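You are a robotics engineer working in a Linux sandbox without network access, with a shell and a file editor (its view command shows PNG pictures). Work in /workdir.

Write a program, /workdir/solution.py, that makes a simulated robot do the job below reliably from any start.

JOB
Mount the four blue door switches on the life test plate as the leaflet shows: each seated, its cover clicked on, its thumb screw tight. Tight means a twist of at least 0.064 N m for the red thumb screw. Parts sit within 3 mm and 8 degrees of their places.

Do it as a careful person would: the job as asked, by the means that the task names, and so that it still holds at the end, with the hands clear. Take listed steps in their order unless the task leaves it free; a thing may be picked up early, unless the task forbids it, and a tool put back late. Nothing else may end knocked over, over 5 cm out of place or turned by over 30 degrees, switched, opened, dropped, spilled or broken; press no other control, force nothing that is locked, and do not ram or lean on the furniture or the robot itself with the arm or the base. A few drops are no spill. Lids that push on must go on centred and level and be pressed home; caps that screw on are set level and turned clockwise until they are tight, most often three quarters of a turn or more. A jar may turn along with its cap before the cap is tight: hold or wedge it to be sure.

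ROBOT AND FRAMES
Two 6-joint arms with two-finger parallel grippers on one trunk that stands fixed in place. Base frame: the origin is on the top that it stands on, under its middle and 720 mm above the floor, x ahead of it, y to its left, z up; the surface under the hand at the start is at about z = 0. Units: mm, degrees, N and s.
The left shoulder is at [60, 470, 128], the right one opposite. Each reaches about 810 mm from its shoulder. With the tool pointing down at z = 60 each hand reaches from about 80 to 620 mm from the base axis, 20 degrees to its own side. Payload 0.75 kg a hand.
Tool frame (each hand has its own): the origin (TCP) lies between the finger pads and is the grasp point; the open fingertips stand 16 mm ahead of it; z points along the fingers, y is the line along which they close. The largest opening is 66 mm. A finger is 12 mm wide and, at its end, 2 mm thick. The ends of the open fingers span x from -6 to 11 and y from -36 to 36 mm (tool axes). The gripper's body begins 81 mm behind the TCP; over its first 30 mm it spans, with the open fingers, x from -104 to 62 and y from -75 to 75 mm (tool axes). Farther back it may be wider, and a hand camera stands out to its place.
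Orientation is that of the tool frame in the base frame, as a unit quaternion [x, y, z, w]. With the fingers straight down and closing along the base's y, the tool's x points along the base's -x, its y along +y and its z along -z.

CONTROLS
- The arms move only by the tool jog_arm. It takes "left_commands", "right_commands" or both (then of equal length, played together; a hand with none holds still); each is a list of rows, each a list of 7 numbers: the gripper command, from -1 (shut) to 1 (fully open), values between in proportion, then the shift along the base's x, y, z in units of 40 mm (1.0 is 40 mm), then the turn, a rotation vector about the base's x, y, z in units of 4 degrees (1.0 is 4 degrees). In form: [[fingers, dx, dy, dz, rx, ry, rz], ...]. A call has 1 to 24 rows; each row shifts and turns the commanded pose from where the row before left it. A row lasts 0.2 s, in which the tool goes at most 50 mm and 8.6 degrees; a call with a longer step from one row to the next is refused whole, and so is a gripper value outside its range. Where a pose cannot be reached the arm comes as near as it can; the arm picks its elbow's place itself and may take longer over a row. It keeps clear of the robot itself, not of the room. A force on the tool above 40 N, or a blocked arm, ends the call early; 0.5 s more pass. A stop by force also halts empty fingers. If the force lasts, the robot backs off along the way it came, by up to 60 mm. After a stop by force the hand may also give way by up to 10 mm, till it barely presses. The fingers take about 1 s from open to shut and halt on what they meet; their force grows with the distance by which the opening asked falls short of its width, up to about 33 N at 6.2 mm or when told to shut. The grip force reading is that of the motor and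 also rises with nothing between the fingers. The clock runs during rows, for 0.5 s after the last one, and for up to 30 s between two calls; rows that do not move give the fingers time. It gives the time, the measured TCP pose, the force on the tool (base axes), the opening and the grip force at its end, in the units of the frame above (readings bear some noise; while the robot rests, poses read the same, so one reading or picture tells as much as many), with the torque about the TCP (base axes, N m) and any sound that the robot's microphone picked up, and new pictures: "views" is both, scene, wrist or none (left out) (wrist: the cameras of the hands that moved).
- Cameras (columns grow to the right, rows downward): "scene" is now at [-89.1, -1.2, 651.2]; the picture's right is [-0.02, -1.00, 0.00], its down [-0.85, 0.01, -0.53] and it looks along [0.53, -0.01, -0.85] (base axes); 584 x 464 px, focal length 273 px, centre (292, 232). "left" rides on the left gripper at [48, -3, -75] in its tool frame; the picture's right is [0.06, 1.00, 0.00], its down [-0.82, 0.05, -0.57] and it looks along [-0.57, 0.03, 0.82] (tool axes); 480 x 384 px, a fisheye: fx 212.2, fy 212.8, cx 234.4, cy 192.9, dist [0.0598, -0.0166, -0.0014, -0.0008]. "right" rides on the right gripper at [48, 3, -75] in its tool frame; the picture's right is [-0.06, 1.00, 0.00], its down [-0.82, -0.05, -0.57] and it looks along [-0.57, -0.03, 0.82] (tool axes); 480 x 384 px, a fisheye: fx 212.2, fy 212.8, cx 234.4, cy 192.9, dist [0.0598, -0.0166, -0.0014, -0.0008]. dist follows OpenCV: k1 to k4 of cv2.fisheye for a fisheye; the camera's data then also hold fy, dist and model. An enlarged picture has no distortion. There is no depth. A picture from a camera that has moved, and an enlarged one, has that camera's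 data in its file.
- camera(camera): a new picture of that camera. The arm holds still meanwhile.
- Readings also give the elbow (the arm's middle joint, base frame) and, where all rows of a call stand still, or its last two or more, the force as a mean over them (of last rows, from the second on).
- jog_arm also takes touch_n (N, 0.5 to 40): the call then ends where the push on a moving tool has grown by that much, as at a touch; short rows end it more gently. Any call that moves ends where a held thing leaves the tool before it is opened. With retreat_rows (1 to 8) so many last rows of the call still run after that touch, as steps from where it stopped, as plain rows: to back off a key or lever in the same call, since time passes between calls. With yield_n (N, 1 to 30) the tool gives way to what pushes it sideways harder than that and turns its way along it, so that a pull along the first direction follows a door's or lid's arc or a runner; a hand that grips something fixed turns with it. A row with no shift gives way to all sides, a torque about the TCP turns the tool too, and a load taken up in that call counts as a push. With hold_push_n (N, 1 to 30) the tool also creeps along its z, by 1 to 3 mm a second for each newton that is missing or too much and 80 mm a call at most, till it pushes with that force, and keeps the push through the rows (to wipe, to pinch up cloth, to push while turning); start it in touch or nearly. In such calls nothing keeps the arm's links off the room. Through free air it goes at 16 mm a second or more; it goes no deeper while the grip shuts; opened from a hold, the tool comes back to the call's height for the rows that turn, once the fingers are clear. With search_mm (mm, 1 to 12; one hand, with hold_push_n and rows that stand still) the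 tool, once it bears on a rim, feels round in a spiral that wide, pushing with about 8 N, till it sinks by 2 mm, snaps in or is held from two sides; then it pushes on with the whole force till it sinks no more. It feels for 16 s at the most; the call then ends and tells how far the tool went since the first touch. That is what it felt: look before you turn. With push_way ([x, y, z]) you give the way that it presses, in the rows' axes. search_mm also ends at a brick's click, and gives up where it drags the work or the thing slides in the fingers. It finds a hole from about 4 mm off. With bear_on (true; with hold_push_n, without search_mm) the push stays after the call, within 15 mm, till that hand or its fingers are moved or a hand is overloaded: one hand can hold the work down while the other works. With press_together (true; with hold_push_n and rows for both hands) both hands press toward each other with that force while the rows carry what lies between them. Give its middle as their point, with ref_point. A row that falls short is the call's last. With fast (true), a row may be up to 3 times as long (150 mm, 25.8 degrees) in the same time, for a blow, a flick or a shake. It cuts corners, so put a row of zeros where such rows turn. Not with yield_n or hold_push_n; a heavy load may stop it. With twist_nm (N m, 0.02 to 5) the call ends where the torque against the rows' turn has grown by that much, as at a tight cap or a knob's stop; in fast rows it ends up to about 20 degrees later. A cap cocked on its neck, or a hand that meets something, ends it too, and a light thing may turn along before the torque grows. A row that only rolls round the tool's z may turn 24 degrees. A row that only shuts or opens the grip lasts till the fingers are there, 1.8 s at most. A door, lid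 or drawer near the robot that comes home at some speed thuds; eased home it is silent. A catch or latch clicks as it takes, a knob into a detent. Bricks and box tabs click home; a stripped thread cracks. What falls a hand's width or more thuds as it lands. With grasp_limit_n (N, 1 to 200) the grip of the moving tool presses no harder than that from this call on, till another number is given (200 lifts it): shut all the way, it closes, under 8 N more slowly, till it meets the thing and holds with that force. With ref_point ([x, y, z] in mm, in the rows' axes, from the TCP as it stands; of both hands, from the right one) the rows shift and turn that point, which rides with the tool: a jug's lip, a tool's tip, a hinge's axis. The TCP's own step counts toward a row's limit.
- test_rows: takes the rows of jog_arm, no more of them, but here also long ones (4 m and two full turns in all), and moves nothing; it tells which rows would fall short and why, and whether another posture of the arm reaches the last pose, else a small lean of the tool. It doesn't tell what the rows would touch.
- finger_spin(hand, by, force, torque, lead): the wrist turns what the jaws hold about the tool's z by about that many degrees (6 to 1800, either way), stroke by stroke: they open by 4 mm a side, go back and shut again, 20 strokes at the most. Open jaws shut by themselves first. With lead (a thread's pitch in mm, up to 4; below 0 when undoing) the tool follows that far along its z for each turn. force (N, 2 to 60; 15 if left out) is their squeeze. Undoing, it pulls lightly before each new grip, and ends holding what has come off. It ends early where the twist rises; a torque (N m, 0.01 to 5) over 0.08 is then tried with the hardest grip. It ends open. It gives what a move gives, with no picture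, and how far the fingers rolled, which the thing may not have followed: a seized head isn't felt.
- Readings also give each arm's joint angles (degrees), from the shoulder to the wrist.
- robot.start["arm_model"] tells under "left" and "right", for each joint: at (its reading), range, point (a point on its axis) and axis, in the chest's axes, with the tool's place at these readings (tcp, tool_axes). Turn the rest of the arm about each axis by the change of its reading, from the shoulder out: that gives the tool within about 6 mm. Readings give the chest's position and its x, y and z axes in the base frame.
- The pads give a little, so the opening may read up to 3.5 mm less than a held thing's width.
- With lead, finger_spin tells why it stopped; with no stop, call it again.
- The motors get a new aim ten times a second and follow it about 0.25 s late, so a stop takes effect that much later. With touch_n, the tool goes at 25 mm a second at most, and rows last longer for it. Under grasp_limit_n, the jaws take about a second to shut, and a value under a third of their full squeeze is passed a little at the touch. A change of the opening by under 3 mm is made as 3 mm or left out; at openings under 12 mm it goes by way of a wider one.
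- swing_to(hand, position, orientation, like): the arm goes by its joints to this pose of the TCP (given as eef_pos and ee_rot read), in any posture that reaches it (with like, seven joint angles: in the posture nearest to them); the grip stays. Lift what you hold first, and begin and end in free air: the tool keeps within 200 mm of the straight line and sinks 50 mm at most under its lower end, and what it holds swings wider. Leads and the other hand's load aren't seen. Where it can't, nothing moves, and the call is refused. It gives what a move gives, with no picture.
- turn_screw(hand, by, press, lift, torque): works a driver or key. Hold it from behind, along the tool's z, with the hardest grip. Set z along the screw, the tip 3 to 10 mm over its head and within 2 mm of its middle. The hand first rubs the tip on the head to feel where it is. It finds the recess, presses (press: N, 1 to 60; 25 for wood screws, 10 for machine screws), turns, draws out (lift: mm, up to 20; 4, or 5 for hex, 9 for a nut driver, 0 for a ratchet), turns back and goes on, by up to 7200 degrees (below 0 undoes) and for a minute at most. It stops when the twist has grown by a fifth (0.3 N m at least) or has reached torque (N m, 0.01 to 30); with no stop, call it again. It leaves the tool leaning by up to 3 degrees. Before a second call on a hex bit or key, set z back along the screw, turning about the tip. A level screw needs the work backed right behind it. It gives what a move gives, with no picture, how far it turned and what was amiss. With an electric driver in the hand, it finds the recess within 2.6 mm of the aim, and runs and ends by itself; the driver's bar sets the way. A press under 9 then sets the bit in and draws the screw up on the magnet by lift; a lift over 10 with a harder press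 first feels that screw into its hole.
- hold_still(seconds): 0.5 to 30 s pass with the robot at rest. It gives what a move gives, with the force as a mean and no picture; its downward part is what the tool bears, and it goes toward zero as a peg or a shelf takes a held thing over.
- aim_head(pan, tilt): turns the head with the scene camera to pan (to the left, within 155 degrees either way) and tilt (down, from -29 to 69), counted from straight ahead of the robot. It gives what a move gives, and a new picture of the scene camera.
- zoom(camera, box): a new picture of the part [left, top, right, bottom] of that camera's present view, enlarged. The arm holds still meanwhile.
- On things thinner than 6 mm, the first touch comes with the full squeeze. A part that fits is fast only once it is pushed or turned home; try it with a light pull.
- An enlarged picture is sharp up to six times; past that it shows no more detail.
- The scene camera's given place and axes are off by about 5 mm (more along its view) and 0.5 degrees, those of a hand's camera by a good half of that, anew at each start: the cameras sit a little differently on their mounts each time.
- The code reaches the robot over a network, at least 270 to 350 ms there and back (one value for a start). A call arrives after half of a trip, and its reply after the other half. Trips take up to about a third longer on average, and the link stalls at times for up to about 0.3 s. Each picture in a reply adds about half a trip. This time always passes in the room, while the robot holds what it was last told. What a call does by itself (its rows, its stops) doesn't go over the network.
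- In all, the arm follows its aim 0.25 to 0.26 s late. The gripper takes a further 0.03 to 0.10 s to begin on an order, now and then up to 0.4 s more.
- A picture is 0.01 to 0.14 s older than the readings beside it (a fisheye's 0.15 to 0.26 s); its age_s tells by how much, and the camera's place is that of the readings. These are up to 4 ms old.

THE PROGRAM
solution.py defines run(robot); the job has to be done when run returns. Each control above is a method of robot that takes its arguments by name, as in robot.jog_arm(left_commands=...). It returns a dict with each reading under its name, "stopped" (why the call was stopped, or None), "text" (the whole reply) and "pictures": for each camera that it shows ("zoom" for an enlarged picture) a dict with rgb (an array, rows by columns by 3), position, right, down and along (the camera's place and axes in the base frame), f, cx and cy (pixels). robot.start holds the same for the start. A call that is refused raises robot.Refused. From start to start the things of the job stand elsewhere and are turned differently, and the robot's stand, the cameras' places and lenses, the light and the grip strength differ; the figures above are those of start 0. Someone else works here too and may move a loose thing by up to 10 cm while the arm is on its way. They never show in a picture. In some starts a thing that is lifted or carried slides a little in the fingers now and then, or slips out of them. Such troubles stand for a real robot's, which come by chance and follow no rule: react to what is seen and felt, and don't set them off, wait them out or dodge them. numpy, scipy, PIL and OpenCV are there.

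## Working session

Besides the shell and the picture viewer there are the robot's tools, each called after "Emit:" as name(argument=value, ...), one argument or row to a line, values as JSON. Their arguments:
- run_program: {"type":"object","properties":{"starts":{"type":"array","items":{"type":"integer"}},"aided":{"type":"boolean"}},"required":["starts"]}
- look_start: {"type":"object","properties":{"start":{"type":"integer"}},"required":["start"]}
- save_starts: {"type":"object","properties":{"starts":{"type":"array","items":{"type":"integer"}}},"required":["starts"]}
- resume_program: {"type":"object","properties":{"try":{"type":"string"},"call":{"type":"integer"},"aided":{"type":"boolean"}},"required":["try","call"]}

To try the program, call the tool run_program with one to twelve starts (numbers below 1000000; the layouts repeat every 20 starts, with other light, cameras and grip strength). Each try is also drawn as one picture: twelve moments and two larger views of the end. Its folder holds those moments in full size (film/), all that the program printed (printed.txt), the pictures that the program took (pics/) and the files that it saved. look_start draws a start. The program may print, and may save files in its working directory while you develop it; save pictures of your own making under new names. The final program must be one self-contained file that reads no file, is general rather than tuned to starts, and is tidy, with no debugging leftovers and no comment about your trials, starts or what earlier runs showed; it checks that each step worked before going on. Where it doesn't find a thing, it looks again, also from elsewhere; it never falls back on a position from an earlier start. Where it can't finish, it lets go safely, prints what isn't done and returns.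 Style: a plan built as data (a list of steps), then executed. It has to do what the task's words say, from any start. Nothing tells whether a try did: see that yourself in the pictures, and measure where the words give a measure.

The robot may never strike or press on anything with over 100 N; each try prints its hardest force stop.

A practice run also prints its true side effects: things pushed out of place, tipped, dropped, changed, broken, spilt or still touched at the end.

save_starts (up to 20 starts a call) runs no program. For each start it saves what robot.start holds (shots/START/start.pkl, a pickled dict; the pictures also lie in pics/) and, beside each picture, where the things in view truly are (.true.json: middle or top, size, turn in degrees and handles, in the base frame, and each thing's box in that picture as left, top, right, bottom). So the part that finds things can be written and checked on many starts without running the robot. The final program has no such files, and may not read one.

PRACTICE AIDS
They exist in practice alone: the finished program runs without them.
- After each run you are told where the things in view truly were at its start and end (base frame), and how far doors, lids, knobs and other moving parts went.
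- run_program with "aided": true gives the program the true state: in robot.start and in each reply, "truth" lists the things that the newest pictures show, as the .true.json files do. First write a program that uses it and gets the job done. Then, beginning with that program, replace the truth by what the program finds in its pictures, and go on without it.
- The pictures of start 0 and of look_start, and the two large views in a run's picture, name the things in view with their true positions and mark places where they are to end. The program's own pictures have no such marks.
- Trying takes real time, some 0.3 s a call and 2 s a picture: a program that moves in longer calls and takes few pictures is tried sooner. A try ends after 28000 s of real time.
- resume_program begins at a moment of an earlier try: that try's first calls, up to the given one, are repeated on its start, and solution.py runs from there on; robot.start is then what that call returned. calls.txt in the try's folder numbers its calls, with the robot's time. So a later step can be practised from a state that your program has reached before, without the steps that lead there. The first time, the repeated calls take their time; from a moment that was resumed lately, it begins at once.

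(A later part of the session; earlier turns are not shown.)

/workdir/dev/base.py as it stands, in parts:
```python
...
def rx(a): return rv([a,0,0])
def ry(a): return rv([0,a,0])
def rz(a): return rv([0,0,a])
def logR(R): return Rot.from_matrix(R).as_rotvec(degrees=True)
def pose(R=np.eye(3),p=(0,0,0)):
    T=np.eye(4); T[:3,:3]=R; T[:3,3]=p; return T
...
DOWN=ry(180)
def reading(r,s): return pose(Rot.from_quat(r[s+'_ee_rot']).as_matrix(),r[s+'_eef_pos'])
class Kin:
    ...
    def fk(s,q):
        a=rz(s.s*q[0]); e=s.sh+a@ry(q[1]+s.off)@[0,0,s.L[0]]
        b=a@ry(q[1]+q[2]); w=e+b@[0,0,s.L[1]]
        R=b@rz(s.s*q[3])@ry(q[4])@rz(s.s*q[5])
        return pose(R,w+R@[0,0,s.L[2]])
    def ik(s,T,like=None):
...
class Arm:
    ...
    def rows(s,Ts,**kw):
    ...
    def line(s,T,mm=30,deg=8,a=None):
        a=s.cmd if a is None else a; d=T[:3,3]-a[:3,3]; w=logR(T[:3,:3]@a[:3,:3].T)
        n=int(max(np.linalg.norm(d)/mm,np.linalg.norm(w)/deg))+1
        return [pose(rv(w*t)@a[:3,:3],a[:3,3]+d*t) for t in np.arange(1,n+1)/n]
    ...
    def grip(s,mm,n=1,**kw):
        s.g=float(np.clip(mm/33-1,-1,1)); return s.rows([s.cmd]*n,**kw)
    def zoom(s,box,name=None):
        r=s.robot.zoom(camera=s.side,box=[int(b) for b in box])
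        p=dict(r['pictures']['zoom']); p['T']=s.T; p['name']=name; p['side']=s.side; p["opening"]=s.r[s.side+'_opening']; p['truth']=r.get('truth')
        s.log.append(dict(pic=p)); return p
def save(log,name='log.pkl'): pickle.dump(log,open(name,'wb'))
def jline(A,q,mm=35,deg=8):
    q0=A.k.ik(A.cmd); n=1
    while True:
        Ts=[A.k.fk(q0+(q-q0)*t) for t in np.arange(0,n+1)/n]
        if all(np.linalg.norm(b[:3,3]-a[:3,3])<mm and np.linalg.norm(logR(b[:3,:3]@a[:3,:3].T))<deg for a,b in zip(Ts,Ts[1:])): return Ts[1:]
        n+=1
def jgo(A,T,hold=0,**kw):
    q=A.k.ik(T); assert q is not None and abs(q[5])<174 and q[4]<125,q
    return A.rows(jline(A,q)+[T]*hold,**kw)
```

View /workdir/pics/a.png

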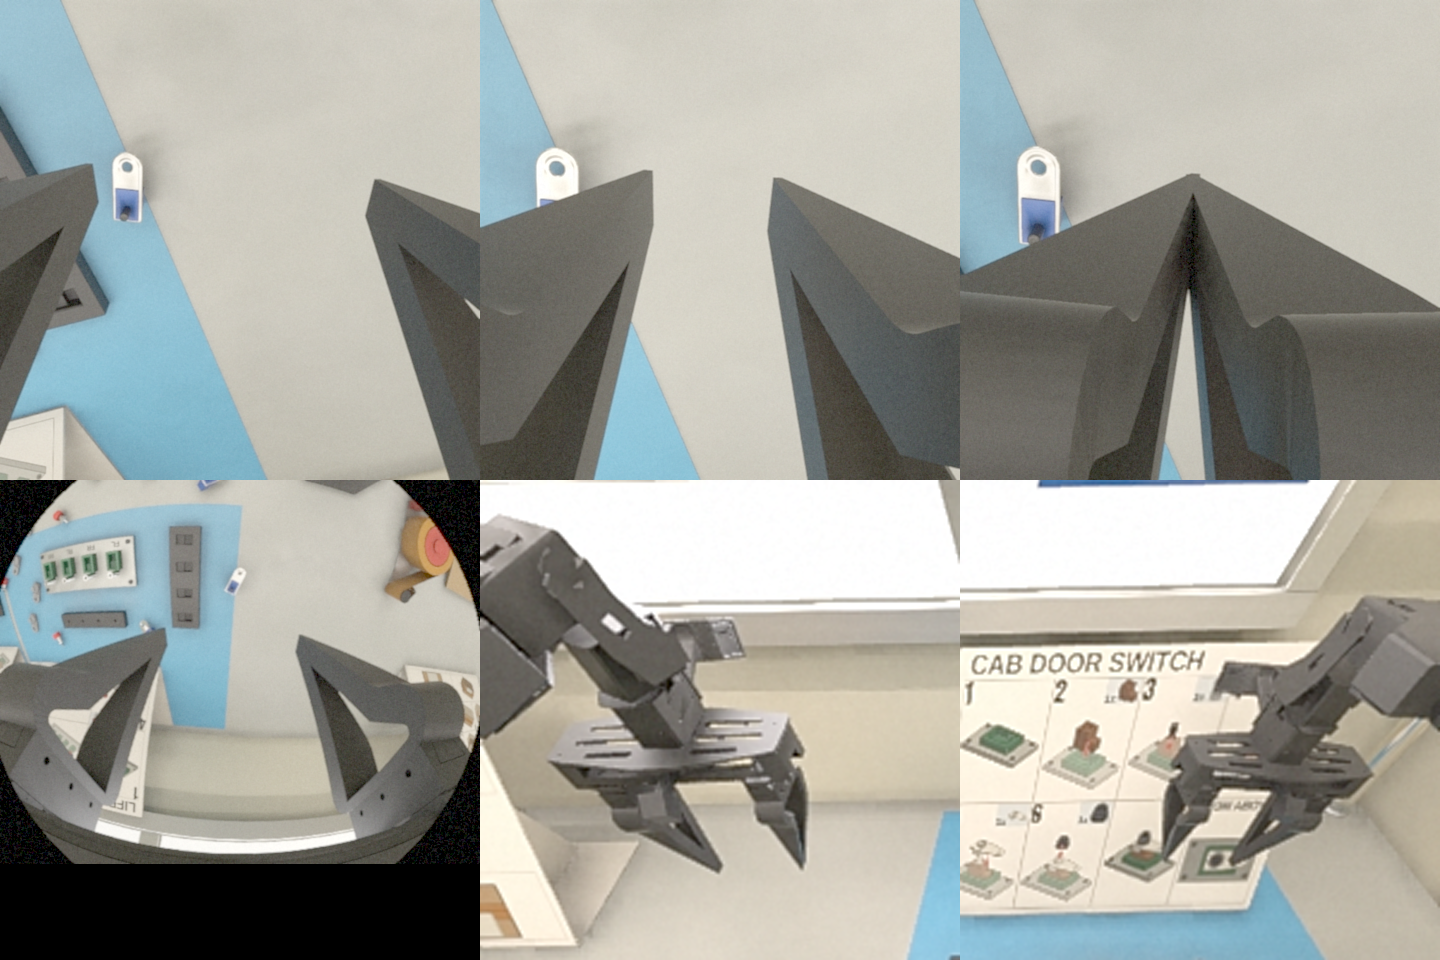

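```bash
cd /workdir; cat > solution.py <<'E'
import sys; sys.path.insert(0,'/workdir/dev')
from base import *
def run(robot):
    log=[]
    try: go(robot,log)
    finally: save(log)
def go(robot,log):
    L=Arm(robot,'left',log); R=Arm(robot,'right',log); rng=np.random.default_rng(1)
    h=np.array([t for t in robot.start['truth'] if t['name'].startswith('screw holder')][0]['centre']) if any(t['name'].startswith('screw holder') for t in robot.start['truth']) else None
    if h is None:
        r=robot.zoom(camera='scene',box=[150,140,400,340]); h=np.array([t for t in r['truth'] if t['name'].startswith('screw holder')][0]['centre'])
    log.append(dict(holder=h,truth=robot.start['truth']))
    park={L:pose(DOWN,[260,470,230]),R:pose(DOWN,[260,-470,230])}
    for A in (L,R): jgo(A,park[A])
    for A in (L,R):
        s=1 if A is L else -1
        jgo(A,pose(rz(-s*90)@DOWN,[200,250*s,170]))
        for o,b in ((66,[130,110,340,260]),(40,[150,100,320,260]),(20,[165,100,305,240])):
            A.grip(o,n=4); A.zoom(b,'fingers')
        A.grip(66,n=3); n=0
        while n<14:
            tgt=np.array([h[0]-110,h[1]+(rng.uniform(-70,70) if A is L else rng.uniform(-80,0)),25])
            Rm=rz(rng.uniform(-180,180))@DOWN@ry(rng.uniform(-30,35))@rx(rng.uniform(-15,15))
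            T=pose(Rm,tgt-Rm[:,2]*rng.uniform(75,110)); q=A.k.ik(T)
            if q is None or abs(q[5])>165 or q[4]>115 or q[4]<20 or q[2]<35 or abs(q[3])>60: continue
            if (T@[-104,0,-100,1])[0]>h[0]+70: continue
            U=A.cmd.copy(); U[2,3]=max(U[2,3],140); V=T.copy(); V[2,3]=140
            if A.k.ik(U) is None or A.k.ik(V) is None: continue
            A.rows(A.line(U)+jline_from(A,U,V)+A.line(T,a=V)+[T])
            if 'out of reach' in A.r['text']: print('OUT',q)
            A.zoom([145,50,325,230],'plate'); n+=1
        U=A.cmd.copy(); U[2,3]=150; A.go(U); jgo(A,park[A])
def jline_from(A,U,V):
    c=A.cmd; A.cmd=U; Ts=jline(A,A.k.ik(V)); A.cmd=c; return Ts
E
```

```text
(no output)
```

Emit:
run_program(
  starts=[0,3,5,9,12,16],
  aided=true,
)

```text
start 0: the program crashed; ended at 1 s after 1 calls; force stops 0; side effects: none; picture: runs/009_start0/film.png
truly, at the start (base frame, mm): blue door switch middle [144.0, 188.0, 8.0], turned -172.0 degrees; blue door switch middle [338.0, 334.0, 14.0], turned 157.0 degrees; blue door switch middle [440.0, 180.0, 8.0], turned -134.0 degrees; blue door switch middle [181.0, 288.0, 8.0], turned 122.0 degrees; grey switch cover middle [349.0, -103.0, 8.0], turned -22.0 degrees; red thumb screw middle [464.0, -62.0, 10.0], turned 23.0 degrees; grey switch cover middle [199.0, -109.0, 8.0], turned 41.0 degrees; red thumb screw middle [313.0, -226.0, 10.0], turned -30.0 degrees; grey switch cover middle [422.0, -143.0, 8.0], turned -11.0 degrees; red thumb screw middle [141.0, 76.0, 10.0], turned -107.0 degrees; grey switch cover middle [276.0, -162.0, 8.0], turned -32.0 degrees; red thumb screw middle [209.0, 10.0, 10.0], turned 51.0 degrees; black rubber boot middle [388.0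, -570.0, 11.0], turned -90.0 degrees; leaflet middle [587.0, -470.0, 133.0], turned -90.0 degrees; coil spring middle [373.0, -319.0, 23.0], turned -90.0 degrees; brown switch housing middle [290.0, -568.0, 18.0], turned -78.0 degrees
truly, at the end (base frame, mm): blue door switch middle [144.0, 188.0, 8.0], turned -172.0 degrees; blue door switch middle [338.0, 334.0, 14.0], turned 157.0 degrees; blue door switch middle [440.0, 180.0, 8.0], turned -134.0 degrees; blue door switch middle [181.0, 288.0, 8.0], turned 122.0 degrees; grey switch cover middle [349.0, -103.0, 8.0], turned -22.0 degrees; red thumb screw middle [464.0, -62.0, 10.0], turned 23.0 degrees; grey switch cover middle [199.0, -109.0, 8.0], turned 41.0 degrees; red thumb screw middle [313.0, -226.0, 10.0], turned -30.0 degrees; grey switch cover middle [422.0, -143.0, 8.0], turned -11.0 degrees; red thumb screw middle [141.0, 76.0, 10.0], turned -107.0 degrees; grey switch cover middle [276.0, -162.0, 8.0], turned -32.0 degrees; red thumb screw middle [209.0, 10.0, 10.0], turned 51.0 degrees; black rubber boot middle [388.0, -570.0, 11.0], turned -90.0 degrees; leaflet middle [587.0, -470.0, 133.0], turned -90.0 degrees; coil spring middle [373.0, -319.0, 23.0], turned -90.0 degrees; brown switch housing middle [290.0, -568.0, 18.0], turned -78.0 degrees
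Traceback (most recent call last):
  File "solution.py", line 5, in run
    try: go(robot,log)
         ~~^^^^^^^^^^^
  File "solution.py", line 11, in go
    r=robot.zoom(camera='scene',box=[150,140,400,340]); h=np.array([t for t in r['truth'] if t['name'].startswith('screw holder')][0]['centre'])
                                                                   ~~~~~~~~~~~~~~~~~~~~~~~~~~~~~~~~~~~~~~~~~~~~~~~~~~~~~~~~~~~~~~~^^^
IndexError: list index out of range

start 3: the program crashed; ended at 1 s after 1 calls; force stops 0; side effects: none; picture: runs/009_start3/film.png
truly, at the start (base frame, mm): blue door switch middle [359.0, 351.0, 8.0], turned 25.0 degrees; blue door switch middle [244.0, 60.0, 14.0], turned 21.0 degrees; blue door switch middle [183.0, 275.0, 8.0], turned -43.0 degrees; blue door switch middle [207.0, 169.0, 8.0], turned -59.0 degrees; grey switch cover middle [355.0, -155.0, 8.0], turned -162.0 degrees; red thumb screw middle [431.0, -153.0, 10.0], turned -46.0 degrees; grey switch cover middle [270.0, -109.0, 8.0], turned 90.0 degrees; red thumb screw middle [441.0, 189.0, 10.0], turned -176.0 degrees; grey switch cover middle [517.0, -214.0, 8.0], turned -146.0 degrees; red thumb screw middle [176.0, 92.0, 10.0], turned -99.0 degrees; grey switch cover middle [169.0, -159.0, 8.0], turned -18.0 degrees; red thumb screw middle [446.0, -73.0, 10.0], turned -55.0 degrees; black rubber boot middle [388.0, -570.0, 11.0], turned -90.0 degrees; leaflet middle [587.0, -470.0, 133.0], turned -90.0 degrees; brown switch housing middle [290.0, -568.0, 18.0], turned -78.0 degrees; coil spring middle [373.0, -319.0, 23.0], turned -90.0 degrees
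truly, at the end (base frame, mm): blue door switch middle [359.0, 351.0, 8.0], turned 25.0 degrees; blue door switch middle [244.0, 60.0, 14.0], turned 21.0 degrees; blue door switch middle [183.0, 275.0, 8.0], turned -43.0 degrees; blue door switch middle [207.0, 169.0, 8.0], turned -59.0 degrees; grey switch cover middle [355.0, -155.0, 8.0], turned -162.0 degrees; red thumb screw middle [431.0, -153.0, 10.0], turned -46.0 degrees; grey switch cover middle [270.0, -109.0, 8.0], turned 90.0 degrees; red thumb screw middle [441.0, 189.0, 10.0], turned -176.0 degrees; grey switch cover middle [517.0, -214.0, 8.0], turned -146.0 degrees; red thumb screw middle [176.0, 92.0, 10.0], turned -99.0 degrees; grey switch cover middle [169.0, -159.0, 8.0], turned -18.0 degrees; red thumb screw middle [446.0, -73.0, 10.0], turned -55.0 degrees; black rubber boot middle [388.0, -570.0, 11.0], turned -90.0 degrees; leaflet middle [587.0, -470.0, 133.0], turned -90.0 degrees; brown switch housing middle [290.0, -568.0, 18.0], turned -78.0 degrees; coil spring middle [373.0, -319.0, 23.0], turned -90.0 degrees
Traceback (most recent call last):
  File "solution.py", line 5, in run
    try: go(robot,log)
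         ~~^^^^^^^^^^^
  File "solution.py", line 11, in go
    r=robot.zoom(camera='scene',box=[150,140,400,340]); h=np.array([t for t in r['truth'] if t['name'].startswith('screw holder')][0]['centre'])
                                                                   ~~~~~~~~~~~~~~~~~~~~~~~~~~~~~~~~~~~~~~~~~~~~~~~~~~~~~~~~~~~~~~~^^^
IndexError: list index out of range

start 5: the program ran to its end; ended at 163 s after 89 calls; force stops 0; side effects: none; picture: runs/009_start5/film.png
truly, at the start (base frame, mm): blue door switch middle [299.0, 405.0, 8.0], turned 83.0 degrees; blue door switch middle [44.0, 110.0, 14.0], turned -106.0 degrees; blue door switch middle [288.0, 179.0, 8.0], turned 101.0 degrees; blue door switch middle [367.0, 174.0, 8.0], turned -49.0 degrees; grey switch cover middle [82.0, -6.0, 8.0], turned -97.0 degrees; red thumb screw middle [187.0, 329.0, 10.0], turned -176.0 degrees; grey switch cover middle [250.0, -116.0, 8.0], turned -28.0 degrees; red thumb screw middle [98.0, -149.0, 10.0], turned -10.0 degrees; grey switch cover middle [352.0, -135.0, 8.0], turned -21.0 degrees; red thumb screw middle [284.0, 11.0, 10.0], turned 42.0 degrees; grey switch cover middle [345.0, -195.0, 8.0], turned -165.0 degrees; red thumb screw middle [147.0, -30.0, 10.0], turned -120.0 degrees; screw holder middle [318.0, 50.0, 8.0], turned -90.0 degrees; switch plunger middle [299.0, 402.0, 32.0], slid to 0.0 (shut 0.0, open 8.0); boot tip middle [238.0, -110.0, 18.0], slid to 0.0 (shut 0.0, open 4.0); boot tip middle [339.0, -131.0, 18.0], slid to 0.0 (shut 0.0, open 4.0)
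truly, at the end (base frame, mm): blue door switch middle [299.0, 405.0, 8.0], turned 83.0 degrees; blue door switch middle [44.0, 110.0, 14.0], turned -106.0 degrees; blue door switch middle [288.0, 179.0, 8.0], turned 101.0 degrees; blue door switch middle [367.0, 174.0, 8.0], turned -49.0 degrees; grey switch cover middle [82.0, -6.0, 8.0], turned -97.0 degrees; red thumb screw middle [187.0, 329.0, 10.0], turned -176.0 degrees; grey switch cover middle [250.0, -116.0, 8.0], turned -28.0 degrees; red thumb screw middle [98.0, -149.0, 10.0], turned -10.0 degrees; grey switch cover middle [352.0, -135.0, 8.0], turned -21.0 degrees; red thumb screw middle [284.0, 11.0, 10.0], turned 42.0 degrees; grey switch cover middle [345.0, -195.0, 8.0], turned -165.0 degrees; red thumb screw middle [147.0, -30.0, 10.0], turned -120.0 degrees; black rubber boot middle [288.0, -570.0, 11.0], turned -90.0 degrees; brown switch housing middle [190.0, -568.0, 18.0], turned -78.0 degrees; leaflet middle [487.0, -470.0, 133.0], turned -90.0 degrees; switch carrier middle [243.0, 250.0, 8.0], turned -90.0 degrees
truly, parts that move: switch plunger slides from 0 (shut) to 8 (open) mm: 0 at the start, 0 to 0 on the way, 0 at the end; boot tip slides from 0 (shut) to 4 (open) mm: 0 at the start, 0 to 0 on the way, 0 at the end
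OUT [ 77.56011281  23.35281868  77.69577752 -11.36667417  89.84172086
  94.59330567]
OUT [  86.39284783   15.9228417    97.30534254  -29.50662592   55.07294329
 -128.44939112]
OUT [ 79.91948272  29.41214417  68.15403441 -12.68110954  87.60405262
 -95.72827313]
OUT [ 78.72104094  32.4167755   65.58787706 -12.992603    99.38577668
 -14.5636179 ]
OUT [  78.65466602   22.15382997   80.23958884  -10.49956978   71.7112658
 -136.33778754]
OUT [ 84.43687982  35.30044281  64.63382993 -21.1165203   88.51601331
  73.11513749]
OUT [ 71.89881699  30.80191436  66.99354507  -0.15206553  87.81058368
 116.5803305 ]
OUT [ 80.78990803  12.09773523  99.0207425  -17.66057399  57.33498923
  91.45800066]
OUT [ 66.60402097  21.37913839  87.57055774  15.79251893  56.90901969
 133.24946464]
OUT [ 78.68135188  22.03916993  81.87222758 -11.01574702  70.11646745
 -89.53426562]
OUT [53.5452823  14.66110997 98.21328446 35.4159357  61.21616079 77.78883198]
OUT [ 68.91974933  25.55725537  77.19857673   9.00847037  68.55607436
 117.10087985]
OUT [  70.48542719   18.06278558   90.14450851    4.96529246   58.21631436
 -117.90716598]
OUT [  62.5614527    22.69847089   81.39511403   16.97239751   72.96920983
 -120.48126159]
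OUT [ 78.88906952  34.85212829  63.49552419 -10.17091782  80.52339691
  33.99426253]
OUT [ 75.54816005  20.45996951  86.20022323  -5.58641868  63.39280305
 123.84802596]

start 9: the program crashed; ended at 1 s after 1 calls; force stops 0; side effects: none; picture: runs/009_start9/film.png
truly, at the start (base frame, mm): blue door switch middle [192.0, 131.0, 8.0], turned 147.0 degrees; blue door switch middle [157.0, 301.0, 14.0], turned 27.0 degrees; blue door switch middle [444.0, 179.0, 8.0], turned 107.0 degrees; blue door switch middle [79.0, 122.0, 8.0], turned -32.0 degrees; grey switch cover middle [191.0, -42.0, 8.0], turned -28.0 degrees; red thumb screw middle [350.0, -82.0, 10.0], turned -32.0 degrees; grey switch cover middle [347.0, -178.0, 8.0], turned 156.0 degrees; red thumb screw middle [399.0, 181.0, 10.0], turned 68.0 degrees; grey switch cover middle [284.0, -178.0, 8.0], turned -93.0 degrees; red thumb screw middle [257.0, 32.0, 10.0], turned 165.0 degrees; grey switch cover middle [149.0, -224.0, 8.0], turned 50.0 degrees; red thumb screw middle [206.0, 41.0, 10.0], turned -167.0 degrees; boot tip middle [284.0, -165.0, 18.0], slid to 0.0 (shut 0.0, open 4.0); boot tip middle [360.0, -183.0, 18.0], slid to 0.0 (shut 0.0, open 4.0); switch plunger middle [195.0, 130.0, 32.0], slid to 0.0 (shut 0.0, open 8.0); switch plunger middle [445.0, 176.0, 32.0], slid to 0.0 (shut 0.0, open 8.0)
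truly, at the end (base frame, mm): blue door switch middle [192.0, 131.0, 8.0], turned 147.0 degrees; blue door switch middle [157.0, 301.0, 14.0], turned 27.0 degrees; blue door switch middle [444.0, 179.0, 8.0], turned 107.0 degrees; blue door switch middle [79.0, 122.0, 8.0], turned -32.0 degrees; grey switch cover middle [191.0, -42.0, 8.0], turned -28.0 degrees; red thumb screw middle [350.0, -82.0, 10.0], turned -32.0 degrees; grey switch cover middle [347.0, -178.0, 8.0], turned 156.0 degrees; red thumb screw middle [399.0, 181.0, 10.0], turned 68.0 degrees; grey switch cover middle [284.0, -178.0, 8.0], turned -93.0 degrees; red thumb screw middle [257.0, 32.0, 10.0], turned 165.0 degrees; grey switch cover middle [149.0, -224.0, 8.0], turned 50.0 degrees; red thumb screw middle [206.0, 41.0, 10.0], turned -167.0 degrees; boot tip middle [284.0, -165.0, 18.0], slid to 0.0 (shut 0.0, open 4.0); boot tip middle [360.0, -183.0, 18.0], slid to 0.0 (shut 0.0, open 4.0); switch plunger middle [195.0, 130.0, 32.0], slid to 0.0 (shut 0.0, open 8.0); switch plunger middle [445.0, 176.0, 32.0], slid to 0.0 (shut 0.0, open 8.0)
truly, parts that move: boot tip slides from 0 (shut) to 4 (open) mm: 0 at the start, 0 to 0 on the way, 0 at the end; switch plunger slides from 0 (shut) to 8 (open) mm: 0 at the start, 0 to 0 on the way, 0 at the end
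Traceback (most recent call last):
  File "solution.py", line 5, in run
    try: go(robot,log)
         ~~^^^^^^^^^^^
  File "solution.py", line 11, in go
    r=robot.zoom(camera='scene',box=[150,140,400,340]); h=np.array([t for t in r['truth'] if t['name'].startswith('screw holder')][0]['centre'])
                                                                   ~~~~~~~~~~~~~~~~~~~~~~~~~~~~~~~~~~~~~~~~~~~~~~~~~~~~~~~~~~~~~~~^^^
IndexError: list index out of range

start 12: the program ran to its end; ended at 186 s after 84 calls; force stops 0; side effects: none; picture: runs/009_start12/film.png
truly, at the start (base frame, mm): blue door switch middle [385.0, 271.0, 8.0], turned -172.0 degrees; blue door switch middle [157.0, 344.0, 14.0], turned -43.0 degrees; blue door switch middle [461.0, 332.0, 8.0], turned -23.0 degrees; blue door switch middle [383.0, 193.0, 8.0], turned 169.0 degrees; grey switch cover middle [167.0, 27.0, 8.0], turned 135.0 degrees; red thumb screw middle [461.0, 123.0, 10.0], turned 136.0 degrees; grey switch cover middle [205.0, -110.0, 8.0], turned 51.0 degrees; red thumb screw middle [434.0, -96.0, 10.0], turned 17.0 degrees; grey switch cover middle [150.0, 138.0, 8.0], turned -165.0 degrees; red thumb screw middle [285.0, 176.0, 10.0], turned -21.0 degrees; grey switch cover middle [327.0, -114.0, 8.0], turned -77.0 degrees; red thumb screw middle [247.0, 60.0, 10.0], turned -116.0 degrees; boot tip middle [324.0, -101.0, 18.0], slid to 0.0 (shut 0.0, open 4.0); boot tip middle [177.0, 17.0, 18.0], slid to 0.0 (shut 0.0, open 4.0); boot tip middle [197.0, -121.0, 18.0], slid to 0.0 (shut 0.0, open 4.0); screw holder middle [418.0, 50.0, 8.0], turned -90.0 degrees
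truly, at the end (base frame, mm): blue door switch middle [385.0, 271.0, 8.0], turned -172.0 degrees; blue door switch middle [157.0, 344.0, 14.0], turned -43.0 degrees; blue door switch middle [461.0, 332.0, 8.0], turned -23.0 degrees; blue door switch middle [383.0, 193.0, 8.0], turned 169.0 degrees; grey switch cover middle [167.0, 27.0, 8.0], turned 135.0 degrees; red thumb screw middle [461.0, 123.0, 10.0], turned 136.0 degrees; grey switch cover middle [205.0, -110.0, 8.0], turned 51.0 degrees; red thumb screw middle [434.0, -96.0, 10.0], turned 17.0 degrees; grey switch cover middle [150.0, 138.0, 8.0], turned -165.0 degrees; red thumb screw middle [285.0, 176.0, 10.0], turned -21.0 degrees; grey switch cover middle [327.0, -114.0, 8.0], turned -77.0 degrees; red thumb screw middle [247.0, 60.0, 10.0], turned -116.0 degrees; brown switch housing middle [290.0, -568.0, 18.0], turned -78.0 degrees; switch plunger middle [147.0, 354.0, 34.0], slid to 0.0 (shut 0.0, open 8.0); black rubber boot middle [388.0, -570.0, 11.0], turned -90.0 degrees; steel switch plate middle [314.0, -305.0, 21.0], turned -180.0 degrees
truly, parts that move: boot tip slides from 0 (shut) to 4 (open) mm: 0 at the start, 0 to 0 on the way, 0 at the end; switch plunger slides from 0 (shut) to 8 (open) mm: 0 at the start, 0 to 0 on the way, 0 at the end

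start 16: the program crashed; ended at 1 s after 1 calls; force stops 0; side effects: none; picture: runs/009_start16/film.png
truly, at the start (base frame, mm): blue door switch middle [393.0, 226.0, 8.0], turned -14.0 degrees; blue door switch middle [181.0, 239.0, 14.0], turned 83.0 degrees; blue door switch middle [387.0, 374.0, 8.0], turned 119.0 degrees; blue door switch middle [233.0, 402.0, 8.0], turned 39.0 degrees; grey switch cover middle [130.0, 159.0, 8.0], turned -174.0 degrees; red thumb screw middle [87.0, 315.0, 10.0], turned -113.0 degrees; grey switch cover middle [135.0, 68.0, 8.0], turned -21.0 degrees; red thumb screw middle [280.0, 235.0, 10.0], turned 113.0 degrees; grey switch cover middle [106.0, -4.0, 8.0], turned 150.0 degrees; red thumb screw middle [321.0, 139.0, 10.0], turned 69.0 degrees; grey switch cover middle [184.0, -21.0, 8.0], turned 162.0 degrees; red thumb screw middle [240.0, -89.0, 10.0], turned 37.0 degrees; leaflet middle [537.0, -420.0, 133.0], turned -90.0 degrees; black rubber boot middle [338.0, -520.0, 11.0], turned -90.0 degrees; brown switch housing middle [240.0, -518.0, 18.0], turned -78.0 degrees; coil spring middle [323.0, -269.0, 23.0], turned -90.0 degrees
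truly, at the end (base frame, mm): blue door switch middle [393.0, 226.0, 8.0], turned -14.0 degrees; blue door switch middle [181.0, 239.0, 14.0], turned 83.0 degrees; blue door switch middle [387.0, 374.0, 8.0], turned 119.0 degrees; blue door switch middle [233.0, 402.0, 8.0], turned 39.0 degrees; grey switch cover middle [130.0, 159.0, 8.0], turned -174.0 degrees; red thumb screw middle [87.0, 315.0, 10.0], turned -113.0 degrees; grey switch cover middle [135.0, 68.0, 8.0], turned -21.0 degrees; red thumb screw middle [280.0, 235.0, 10.0], turned 113.0 degrees; grey switch cover middle [106.0, -4.0, 8.0], turned 150.0 degrees; red thumb screw middle [321.0, 139.0, 10.0], turned 69.0 degrees; grey switch cover middle [184.0, -21.0, 8.0], turned 162.0 degrees; red thumb screw middle [240.0, -89.0, 10.0], turned 37.0 degrees; leaflet middle [537.0, -420.0, 133.0], turned -90.0 degrees; black rubber boot middle [338.0, -520.0, 11.0], turned -90.0 degrees; brown switch housing middle [240.0, -518.0, 18.0], turned -78.0 degrees; coil spring middle [323.0, -269.0, 23.0], turned -90.0 degrees
Traceback (most recent call last):
  File "solution.py", line 5, in run
    try: go(robot,log)
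         ~~^^^^^^^^^^^
  File "solution.py", line 11, in go
    r=robot.zoom(camera='scene',box=[150,140,400,340]); h=np.array([t for t in r['truth'] if t['name'].startswith('screw holder')][0]['centre'])
                                                                   ~~~~~~~~~~~~~~~~~~~~~~~~~~~~~~~~~~~~~~~~~~~~~~~~~~~~~~~~~~~~~~~^^^
IndexError: list index out of range
```

```bash
cd /workdir; python3 - <<'E'
import sys; sys.path.insert(0,'dev')
from base import *
np.set_printoptions(precision=1,suppress=True,linewidth=200)
log=pickle.load(open('runs/009_start5/log.pkl','rb'))
n=0
for e in log:
    if 'r' in e:
        t=[l for l in e['r']['text'].split('\n') if 'reach' in l]
        T=reading(e['r'],e['side']); 
        if t or n: print(e['side'],len(e['rows']),e['cmd'][:3,3],T[:3,3]-e['cmd'][:3,3],logR(T[:3,:3]@e['cmd'][:3,:3].T),'x',T[:3,0].round(2),t[0][60:200] if t else ''); n+=1
        if n>12: break
E
```

```text
left 16 [191.4  57.1 129.9] [3.6 6.5 5.9] [ 1.3  2.7 -5.7] x [-1.  -0.1 -0.2] w 14 (row 14: the arm would meet the robot's body; short by 3.0 mm and 6.0 degrees)
left 23 [204.2  30.3 118.8] [1.  3.1 7.6] [ 1.6  1.  -5.6] x [0.8 0.6 0.2] 
left 8 [201.9 108.6 101.9] [ 0.3  3.2 10.4] [ 1.8 -0.4 -5.9] x [1.  0.1 0.1] 
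left 27 [242.3  34.6 121.4] [1.6 3.  8. ] [-2.   1.8 -5.4] x [-0.9  0.   0.3] 
left 36 [169.7  11.4 105.7] [40.1 13.1 20.4] [-14.   17.6  84.6] x [0.8 0.6 0.2] w 1 (row 1: the arm would meet the robot's body; short by 3.0 mm and 8.0 degrees)
left 12 [187.1   5.4 126.3] [22.  21.7  2.3] [-9.6 -3.3 33.6] x [0.8 0.6 0.2] w 1 (row 1: the arm would meet the robot's body; short by 12.0 mm and 0.0 degrees)
left 13 [220.2  -5.3 130.2] [19.5 18.9 16.2] [  2.3 -12.6  32.6] x [-0.4  0.9  0.2] 
left 26 [216.   37.7 115.7] [19.8 18.7 18.2] [ 6.4 21.3 27.7] x [ 0.2 -0.9  0.4] 
left 26 [191.4  37.8 121.7] [23.4 19.5 19.8] [ -9.4 -16.1  38.9] x [-0.6  0.8  0.1] w 1 (row 1: the arm would meet the robot's body; short by 6.0 mm and 0.0 degrees)
left 9 [191.2  91.6 106.2] [19.8 16.9 20.7] [-11.5   6.6  41. ] x [-0.3  0.9 -0.3] 
left 2 [191.2  91.6 150. ] [18.8 20.6  8.3] [-9.9  6.5 41.4] x [-0.3  0.9 -0.2] 
left 16 [260. 470. 230.] [23.6 16.6 20.8] [ 2.5 -2.5 42.4] x [-0.7 -0.7 -0.1] 
right 12 [ 200. -250.  170.] [-0.9 -4.6 10.3] [ 0.6  1.5 -0.6] x [-0. -1. -0.] 
```

View /workdir/runs/009_start5/film.png

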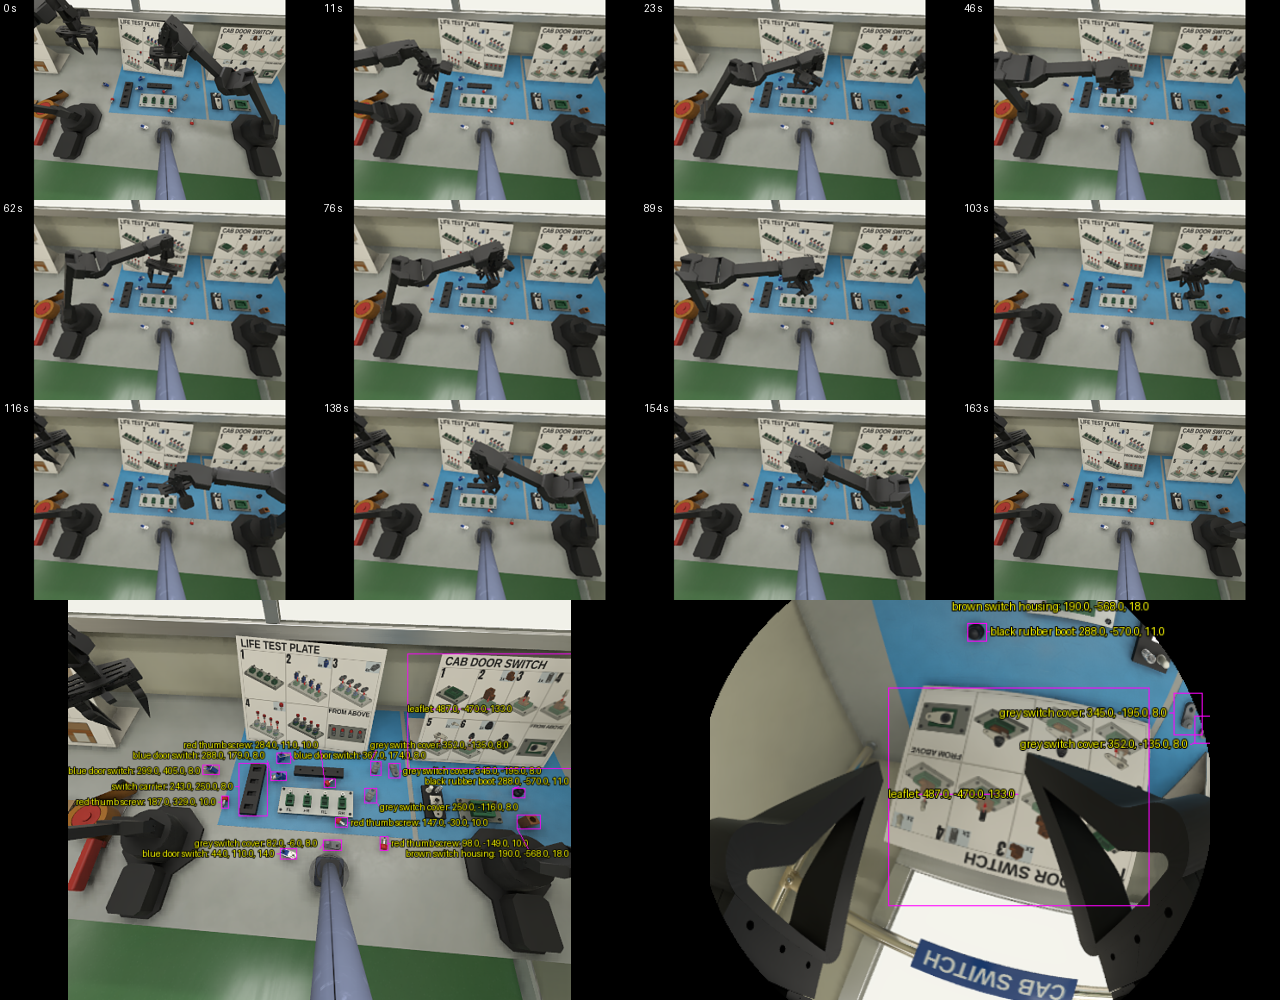

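```bash
cd /workdir; cat > solution.py <<'E'
import sys,re; sys.path.insert(0,'/workdir/dev')
from base import *
def run(robot):
    log=[]
    try: go(robot,log)
    finally: save(log)
def test(A,Ts):
    rows=[]; c=A.cmd
    for T in Ts:
        rows.append([1.,*map(float,(T[:3,3]-c[:3,3])/40),*map(float,logR(T[:3,:3]@c[:3,:3].T)/4)]); c=T
    return A.robot.test_rows(**{A.side+'_commands':rows})['text']
def go(robot,log):
    L=Arm(robot,'left',log); R=Arm(robot,'right',log)
    jgo(R,pose(DOWN,[260,-470,230])); jgo(L,pose(DOWN,[260,470,230]))
    for yaw in range(-150,181,30):
        T=pose(rz(yaw-80)@DOWN,[260,150,200])
        if abs(L.k.ik(T)[5])>150: T=pose(rz(np.clip(yaw,-150,150)-80)@DOWN,[260,150,200])
        if abs(L.k.ik(T)[5])>172: continue
        jgo(L,T)
        for z,tilt in ((20,0),(130,0),(20,25),(20,-25)):
            Rm=T[:3,:3]@ry(tilt)
            for y in ((-60,-20,20,60,100,140,200,260,320,380,470) if tilt==0 else (-20,100,320)):
                x0=240 if y<200 else 330
                Ts=[pose(Rm,[x0,y,200])]+[pose(Rm,[x0-12*i,y,z]) for i in range(23)]
                log.append(dict(Ts=Ts,text=test(L,Ts)))
    for n,(p,yaw,tilt) in enumerate((([250,0,330],0,0),([250,0,330],-90,0))):
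        pass
E
```

```text
(no output)
```

Emit:
run_program(
  starts=[0],
  aided=true,
)

```text
start 0: the program ran to its end; ended at 147 s after 322 calls; force stops 0; side effects: none; picture: runs/010_start0/film.png
truly, at the start (base frame, mm): blue door switch middle [144.0, 188.0, 8.0], turned -172.0 degrees; blue door switch middle [338.0, 334.0, 14.0], turned 157.0 degrees; blue door switch middle [440.0, 180.0, 8.0], turned -134.0 degrees; blue door switch middle [181.0, 288.0, 8.0], turned 122.0 degrees; grey switch cover middle [349.0, -103.0, 8.0], turned -22.0 degrees; red thumb screw middle [464.0, -62.0, 10.0], turned 23.0 degrees; grey switch cover middle [199.0, -109.0, 8.0], turned 41.0 degrees; red thumb screw middle [313.0, -226.0, 10.0], turned -30.0 degrees; grey switch cover middle [422.0, -143.0, 8.0], turned -11.0 degrees; red thumb screw middle [141.0, 76.0, 10.0], turned -107.0 degrees; grey switch cover middle [276.0, -162.0, 8.0], turned -32.0 degrees; red thumb screw middle [209.0, 10.0, 10.0], turned 51.0 degrees; black rubber boot middle [388.0, -570.0, 11.0], turned -90.0 degrees; leaflet middle [587.0, -470.0, 133.0], turned -90.0 degrees; coil spring middle [373.0, -319.0, 23.0], turned -90.0 degrees; brown switch housing middle [290.0, -568.0, 18.0], turned -78.0 degrees
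truly, at the end (base frame, mm): blue door switch middle [144.0, 188.0, 8.0], turned -172.0 degrees; blue door switch middle [338.0, 334.0, 14.0], turned 157.0 degrees; blue door switch middle [440.0, 180.0, 8.0], turned -134.0 degrees; blue door switch middle [181.0, 288.0, 8.0], turned 122.0 degrees; grey switch cover middle [349.0, -103.0, 8.0], turned -22.0 degrees; red thumb screw middle [464.0, -62.0, 10.0], turned 23.0 degrees; grey switch cover middle [199.0, -109.0, 8.0], turned 41.0 degrees; red thumb screw middle [313.0, -226.0, 10.0], turned -30.0 degrees; grey switch cover middle [422.0, -143.0, 8.0], turned -11.0 degrees; red thumb screw middle [141.0, 76.0, 10.0], turned -107.0 degrees; grey switch cover middle [276.0, -162.0, 8.0], turned -32.0 degrees; red thumb screw middle [209.0, 10.0, 10.0], turned 51.0 degrees; switch plunger middle [147.0, 188.0, 32.0], slid to 0.0 (shut 0.0, open 8.0); switch plunger middle [182.0, 286.0, 32.0], slid to 0.0 (shut 0.0, open 8.0); switch carrier middle [343.0, 250.0, 8.0], turned -90.0 degrees; brown switch housing middle [290.0, -568.0, 18.0], turned -78.0 degrees
truly, parts that move: switch plunger slides from 0 (shut) to 8 (open) mm: 0 at the start, 0 to 0 on the way, 0 at the end
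```

```bash
cd /workdir; python3 - <<'E'
import sys,re; sys.path.insert(0,'dev')
from base import *
log=[e for e in pickle.load(open('runs/010_start0/log.pkl','rb')) if 'Ts' in e]
print(log[0]['text']);print(log[2]['text']); print(log[8]['text'])
last=None
for e in log:
    T=e['Ts'][1]; key=(int(T[2,3]),tuple(T[:3,0].round(2)))
    if key!=last: print(); print('z%3d -x dir az %4.0f tilt %3.0f'%(key[0],np.degrees(np.arctan2(-T[1,0],-T[0,0])),np.degrees(np.arcsin(T[2,0]))),end=': '); last=key
    m=re.findall(r'row (\d+)[^(]*\(([^)]*)\)',e['text'])
    if not m: print('y%d:ok'%T[1,3],end=' '); continue
    n=int(m[0][0]); why='B' if 'body' in m[0][1] else 'S' if 'stretch' in m[0][1] else 'J' if 'joint' in m[0][1] else '?'
    print('y%d:%d%s'%(T[1,3],e['Ts'][n-1][0,3],why),end=' ')
E
```

```text
left hand would fall short: row 1, 2, 8, 9, 10, 11, 12, 13, 14, 15, 16, 17, 18, 19, 20, 21, 22, 23, 24 (row 1: the arm is stretched; short by 28.0 mm and 0.0 degrees; no clear posture reaches the last pose from here)
left hand would fall short: row 9, 10, 11, 12, 13, 14, 15, 16, 17, 18, 19, 20, 21, 22, 23, 24 (row 9: the arm would meet the robot's body; short by 9.0 mm and 0.0 degrees; no clear posture reaches the last pose from here)
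left hand would fall short: row 18, 19, 20, 21, 22, 23, 24 (row 18: the arm would meet the robot's body; short by 5.0 mm and 0.0 degrees; no clear posture reaches the last pose from here)

z 20 -x dir az  160 tilt  -0: y-60:240S y-20:168B y20:156B y60:144B y100:132B y140:132B y200:114B y260:102B y320:138B y380:330J y470:330J 
z130 -x dir az  160 tilt  -0: y-60:240S y-20:168B y20:156B y60:144B y100:132B y140:132B y200:114B y260:102B y320:90B y380:330J y470:330J 
z 20 -x dir az  160 tilt  25: y-20:240B y100:216B y320:270B 
z 20 -x dir az  160 tilt -25: y-20:240J y100:60B y320:90B 
z 20 -x dir az -170 tilt  -0: y-60:240S y-20:168B y20:156B y60:144B y100:132B y140:120B y200:114B y260:102B y320:138B y380:198B y470:198B 
z130 -x dir az -170 tilt  -0: y-60:240S y-20:168B y20:156B y60:144B y100:132B y140:132B y200:114B y260:102B y320:90B y380:66B y470:114B 
z 20 -x dir az -170 tilt  25: y-20:240B y100:216B y320:174B 
z 20 -x dir az -170 tilt -25: y-20:72B y100:48B y320:126B 
z 20 -x dir az -140 tilt  -0: y-60:240S y-20:156B y20:156B y60:144B y100:132B y140:120B y200:114B y260:102B y320:150B y380:210B y470:222B 
z130 -x dir az -140 tilt  -0: y-60:240S y-20:168B y20:156B y60:144B y100:132B y140:132B y200:114B y260:102B y320:90B y380:66B y470:126B 
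z 20 -x dir az -140 tilt  25: y-20:240B y100:216B y320:162B 
z 20 -x dir az -140 tilt -25: y-20:84B y100:60B y320:162B 
z 20 -x dir az -110 tilt  -0: y-60:240S y-20:168B y20:156B y60:144B y100:132B y140:120B y200:114B y260:102B y320:114B y380:210B y470:222B 
z130 -x dir az -110 tilt  -0: y-60:240S y-20:168B y20:156B y60:144B y100:132B y140:132B y200:114B y260:102B y320:90B y380:66B y470:138B 
z 20 -x dir az -110 tilt  25: y-20:240J y100:180B y320:138B 
z 20 -x dir az -110 tilt -25: y-20:120B y100:84B y320:186B 
z 20 -x dir az  -80 tilt  -0: y-60:240S y-20:168B y20:156B y60:144B y100:132B y140:132B y200:114B y260:102B y320:90B y380:210B y470:222B 
z130 -x dir az  -80 tilt  -0: y-60:240S y-20:168B y20:156B y60:144B y100:132B y140:132B y200:114B y260:102B y320:90B y380:78B y470:138B 
z 20 -x dir az  -80 tilt  25: y-20:240J y100:144B y320:90B 
z 20 -x dir az  -80 tilt -25: y-20:156B y100:132B y320:174B 
z 20 -x dir az  -50 tilt  -0: y-60:240S y-20:168B y20:156B y60:144B y100:132B y140:132B y200:114B y260:102B y320:102B y380:162B y470:222B 
z130 -x dir az  -50 tilt  -0: y-60:240S y-20:168B y20:156B y60:144B y100:144B y140:132B y200:114B y260:102B y320:90B y380:78B y470:138B 
z 20 -x dir az  -50 tilt  25: y-20:240J y100:96B y320:ok 
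z 20 -x dir az  -50 tilt -25: y-20:204B y100:180B y320:198B 
z 20 -x dir az  -20 tilt  -0: y-60:240S y-20:168B y20:156B y60:156B y100:144B y140:132B y200:114B y260:102B y320:138B y380:174B y470:210B 
z130 -x dir az  -20 tilt  -0: y-60:240S y-20:168B y20:156B y60:144B y100:144B y140:132B y200:114B y260:102B y320:90B y380:78B y470:114B 
z 20 -x dir az  -20 tilt  25: y-20:240J y100:72B y320:102B 
z 20 -x dir az  -20 tilt -25: y-20:240B y100:216B y320:162B 
z 20 -x dir az   10 tilt  -0: y-60:240S y-20:168B y20:156B y60:156B y100:144B y140:132B y200:114B y260:102B y320:150B y380:198B y470:198B 
z130 -x dir az   10 tilt  -0: y-60:240S y-20:168B y20:156B y60:156B y100:144B y140:132B y200:114B y260:102B y320:90B y380:78B y470:114B 
z 20 -x dir az   10 tilt  25: y-20:84B y100:60B y320:138B 
z 20 -x dir az   10 tilt -25: y-20:240B y100:228B y320:186B 
z 20 -x dir az   40 tilt  -0: y-60:240S y-20:168B y20:156B y60:156B y100:144B y140:132B y200:114B y260:102B y320:150B y380:210B y470:222B 
z130 -x dir az   40 tilt  -0: y-60:240S y-20:168B y20:156B y60:156B y100:144B y140:132B y200:114B y260:102B y320:90B y380:78B y470:126B 
z 20 -x dir az   40 tilt  25: y-20:96B y100:60B y320:150B 
z 20 -x dir az   40 tilt -25: y-20:240B y100:216B y320:162B 
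z 20 -x dir az   70 tilt  -0: y-60:240S y-20:168B y20:156B y60:156B y100:144B y140:132B y200:114B y260:102B y320:114B y380:210B y470:222B 
z130 -x dir az   70 tilt  -0: y-60:240S y-20:168B y20:156B y60:156B y100:144B y140:132B y200:114B y260:102B y320:90B y380:78B y470:138B 
z 20 -x dir az   70 tilt  25: y-20:120B y100:96B y320:174B 
z 20 -x dir az   70 tilt -25: y-20:240J y100:192B y320:138B 
z 20 -x dir az   70 tilt  -0: y-60:240S y-20:168B y20:156B y60:156B y100:144B y140:132B y200:114B y260:102B y320:114B y380:210B y470:222B 
z130 -x dir az   70 tilt  -0: y-60:240S y-20:168B y20:156B y60:156B y100:144B y140:132B y200:114B y260:102B y320:90B y380:78B y470:138B 
z 20 -x dir az   70 tilt  25: y-20:120B y100:96B y320:174B 
z 20 -x dir az   70 tilt -25: y-20:240J y100:192B y320:138B 
```

```bash
cd /workdir; cat > solution.py <<'E'
import sys,re; sys.path.insert(0,'/workdir/dev')
from base import *
def run(robot):
    log=[]
    try: go(robot,log)
    finally: save(log)
def test(A,Ts):
    rows=[]; c=A.cmd
    for T in Ts:
        rows.append([1.,*map(float,(T[:3,3]-c[:3,3])/40),*map(float,logR(T[:3,:3]@c[:3,:3].T)/4)]); c=T
    return A.robot.test_rows(**{A.side+'_commands':rows})['text']
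def go(robot,log):
    L=Arm(robot,'left',log); R=Arm(robot,'right',log); f=open('out.txt','w')
    park={L:pose(DOWN,[260,470,230]),R:pose(DOWN,[260,-470,230])}
    jgo(R,park[R]); jgo(L,park[L])
    for A in (L,R):
        for q2,q3 in ((0,110),(25,100),(-20,110),(20,70)):
            q=lambda a: np.array([a,q2,q3,0,min(180-q2-q3,110),0.])
            jgo(A,A.k.fk(np.array([50,-10,110,0,80,0.])))
            print(A.side,q2,q3,'fine',test(A,[A.k.fk(q(a)) for a in [50,60,70,*np.arange(74,84,.5)]]),file=f)
            print(A.side,q2,q3,'coarse',test(A,[A.k.fk(q(a)) for a in np.arange(55,175,5)]),file=f)
        for a in range(70,150,5):
            print(A.side,a,test(A,[A.k.fk(np.array([a,0,120,0,60,0.]))]),file=f)
        jgo(A,park[A])
    # silhouettes of the hand
    for n,(yaw,tilt) in enumerate(((0,0),(-90,0),(180,0),(90,0))):
        p=np.array([260,20,300.]); cam=np.array(robot.start['pictures']['scene']['position']); v=(p+[0,0,60]-cam); v/=np.linalg.norm(v)
        z=np.cross(v,[0,1,0]); z/=np.linalg.norm(z); z*=-np.sign(z[2])
        Rm=np.array([np.cross([0,1,0],z),[0,1,0],z]).T@rz(yaw)
        T=pose(Rm,p+[-40,40,-20]); q=L.k.ik(T); print(q,file=f)
        if q is None or abs(q[5])>172 or q[4]>124: continue
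        jgo(L,T,hold=2); r=robot.zoom(camera='scene',box=[170,50,400,250]); d=dict(r['pictures']['zoom']); d['T']=L.T; log.append(dict(pic=d))
    f.close()
E
```

```text
(no output)
```

Emit:
run_program(
  starts=[0],
  aided=true,
)

```text
start 0: the program ran to its end; ended at 39 s after 60 calls; force stops 0; side effects: none; picture: runs/011_start0/film.png
truly, at the start (base frame, mm): blue door switch middle [144.0, 188.0, 8.0], turned -172.0 degrees; blue door switch middle [338.0, 334.0, 14.0], turned 157.0 degrees; blue door switch middle [440.0, 180.0, 8.0], turned -134.0 degrees; blue door switch middle [181.0, 288.0, 8.0], turned 122.0 degrees; grey switch cover middle [349.0, -103.0, 8.0], turned -22.0 degrees; red thumb screw middle [464.0, -62.0, 10.0], turned 23.0 degrees; grey switch cover middle [199.0, -109.0, 8.0], turned 41.0 degrees; red thumb screw middle [313.0, -226.0, 10.0], turned -30.0 degrees; grey switch cover middle [422.0, -143.0, 8.0], turned -11.0 degrees; red thumb screw middle [141.0, 76.0, 10.0], turned -107.0 degrees; grey switch cover middle [276.0, -162.0, 8.0], turned -32.0 degrees; red thumb screw middle [209.0, 10.0, 10.0], turned 51.0 degrees; black rubber boot middle [388.0, -570.0, 11.0], turned -90.0 degrees; leaflet middle [587.0, -470.0, 133.0], turned -90.0 degrees; coil spring middle [373.0, -319.0, 23.0], turned -90.0 degrees; brown switch housing middle [290.0, -568.0, 18.0], turned -78.0 degrees
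truly, at the end (base frame, mm): blue door switch middle [144.0, 188.0, 8.0], turned -172.0 degrees; blue door switch middle [338.0, 334.0, 14.0], turned 157.0 degrees; blue door switch middle [440.0, 180.0, 8.0], turned -134.0 degrees; blue door switch middle [181.0, 288.0, 8.0], turned 122.0 degrees; grey switch cover middle [349.0, -103.0, 8.0], turned -22.0 degrees; red thumb screw middle [464.0, -62.0, 10.0], turned 23.0 degrees; grey switch cover middle [199.0, -109.0, 8.0], turned 41.0 degrees; red thumb screw middle [313.0, -226.0, 10.0], turned -30.0 degrees; grey switch cover middle [422.0, -143.0, 8.0], turned -11.0 degrees; red thumb screw middle [141.0, 76.0, 10.0], turned -107.0 degrees; grey switch cover middle [276.0, -162.0, 8.0], turned -32.0 degrees; red thumb screw middle [209.0, 10.0, 10.0], turned 51.0 degrees; brown switch housing middle [290.0, -568.0, 18.0], turned -78.0 degrees; steel switch plate middle [314.0, -305.0, 21.0], turned -180.0 degrees; black rubber boot middle [388.0, -570.0, 11.0], turned -90.0 degrees; coil spring middle [373.0, -319.0, 23.0], turned -90.0 degrees
truly, parts that move: switch plunger slides from 0 (shut) to 8 (open) mm: 0 at the start, 0 to 0 on the way, 0 at the end; boot tip slides from 0 (shut) to 4 (open) mm: 0 at the start, 0 to 0 on the way, 0 at the end
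```

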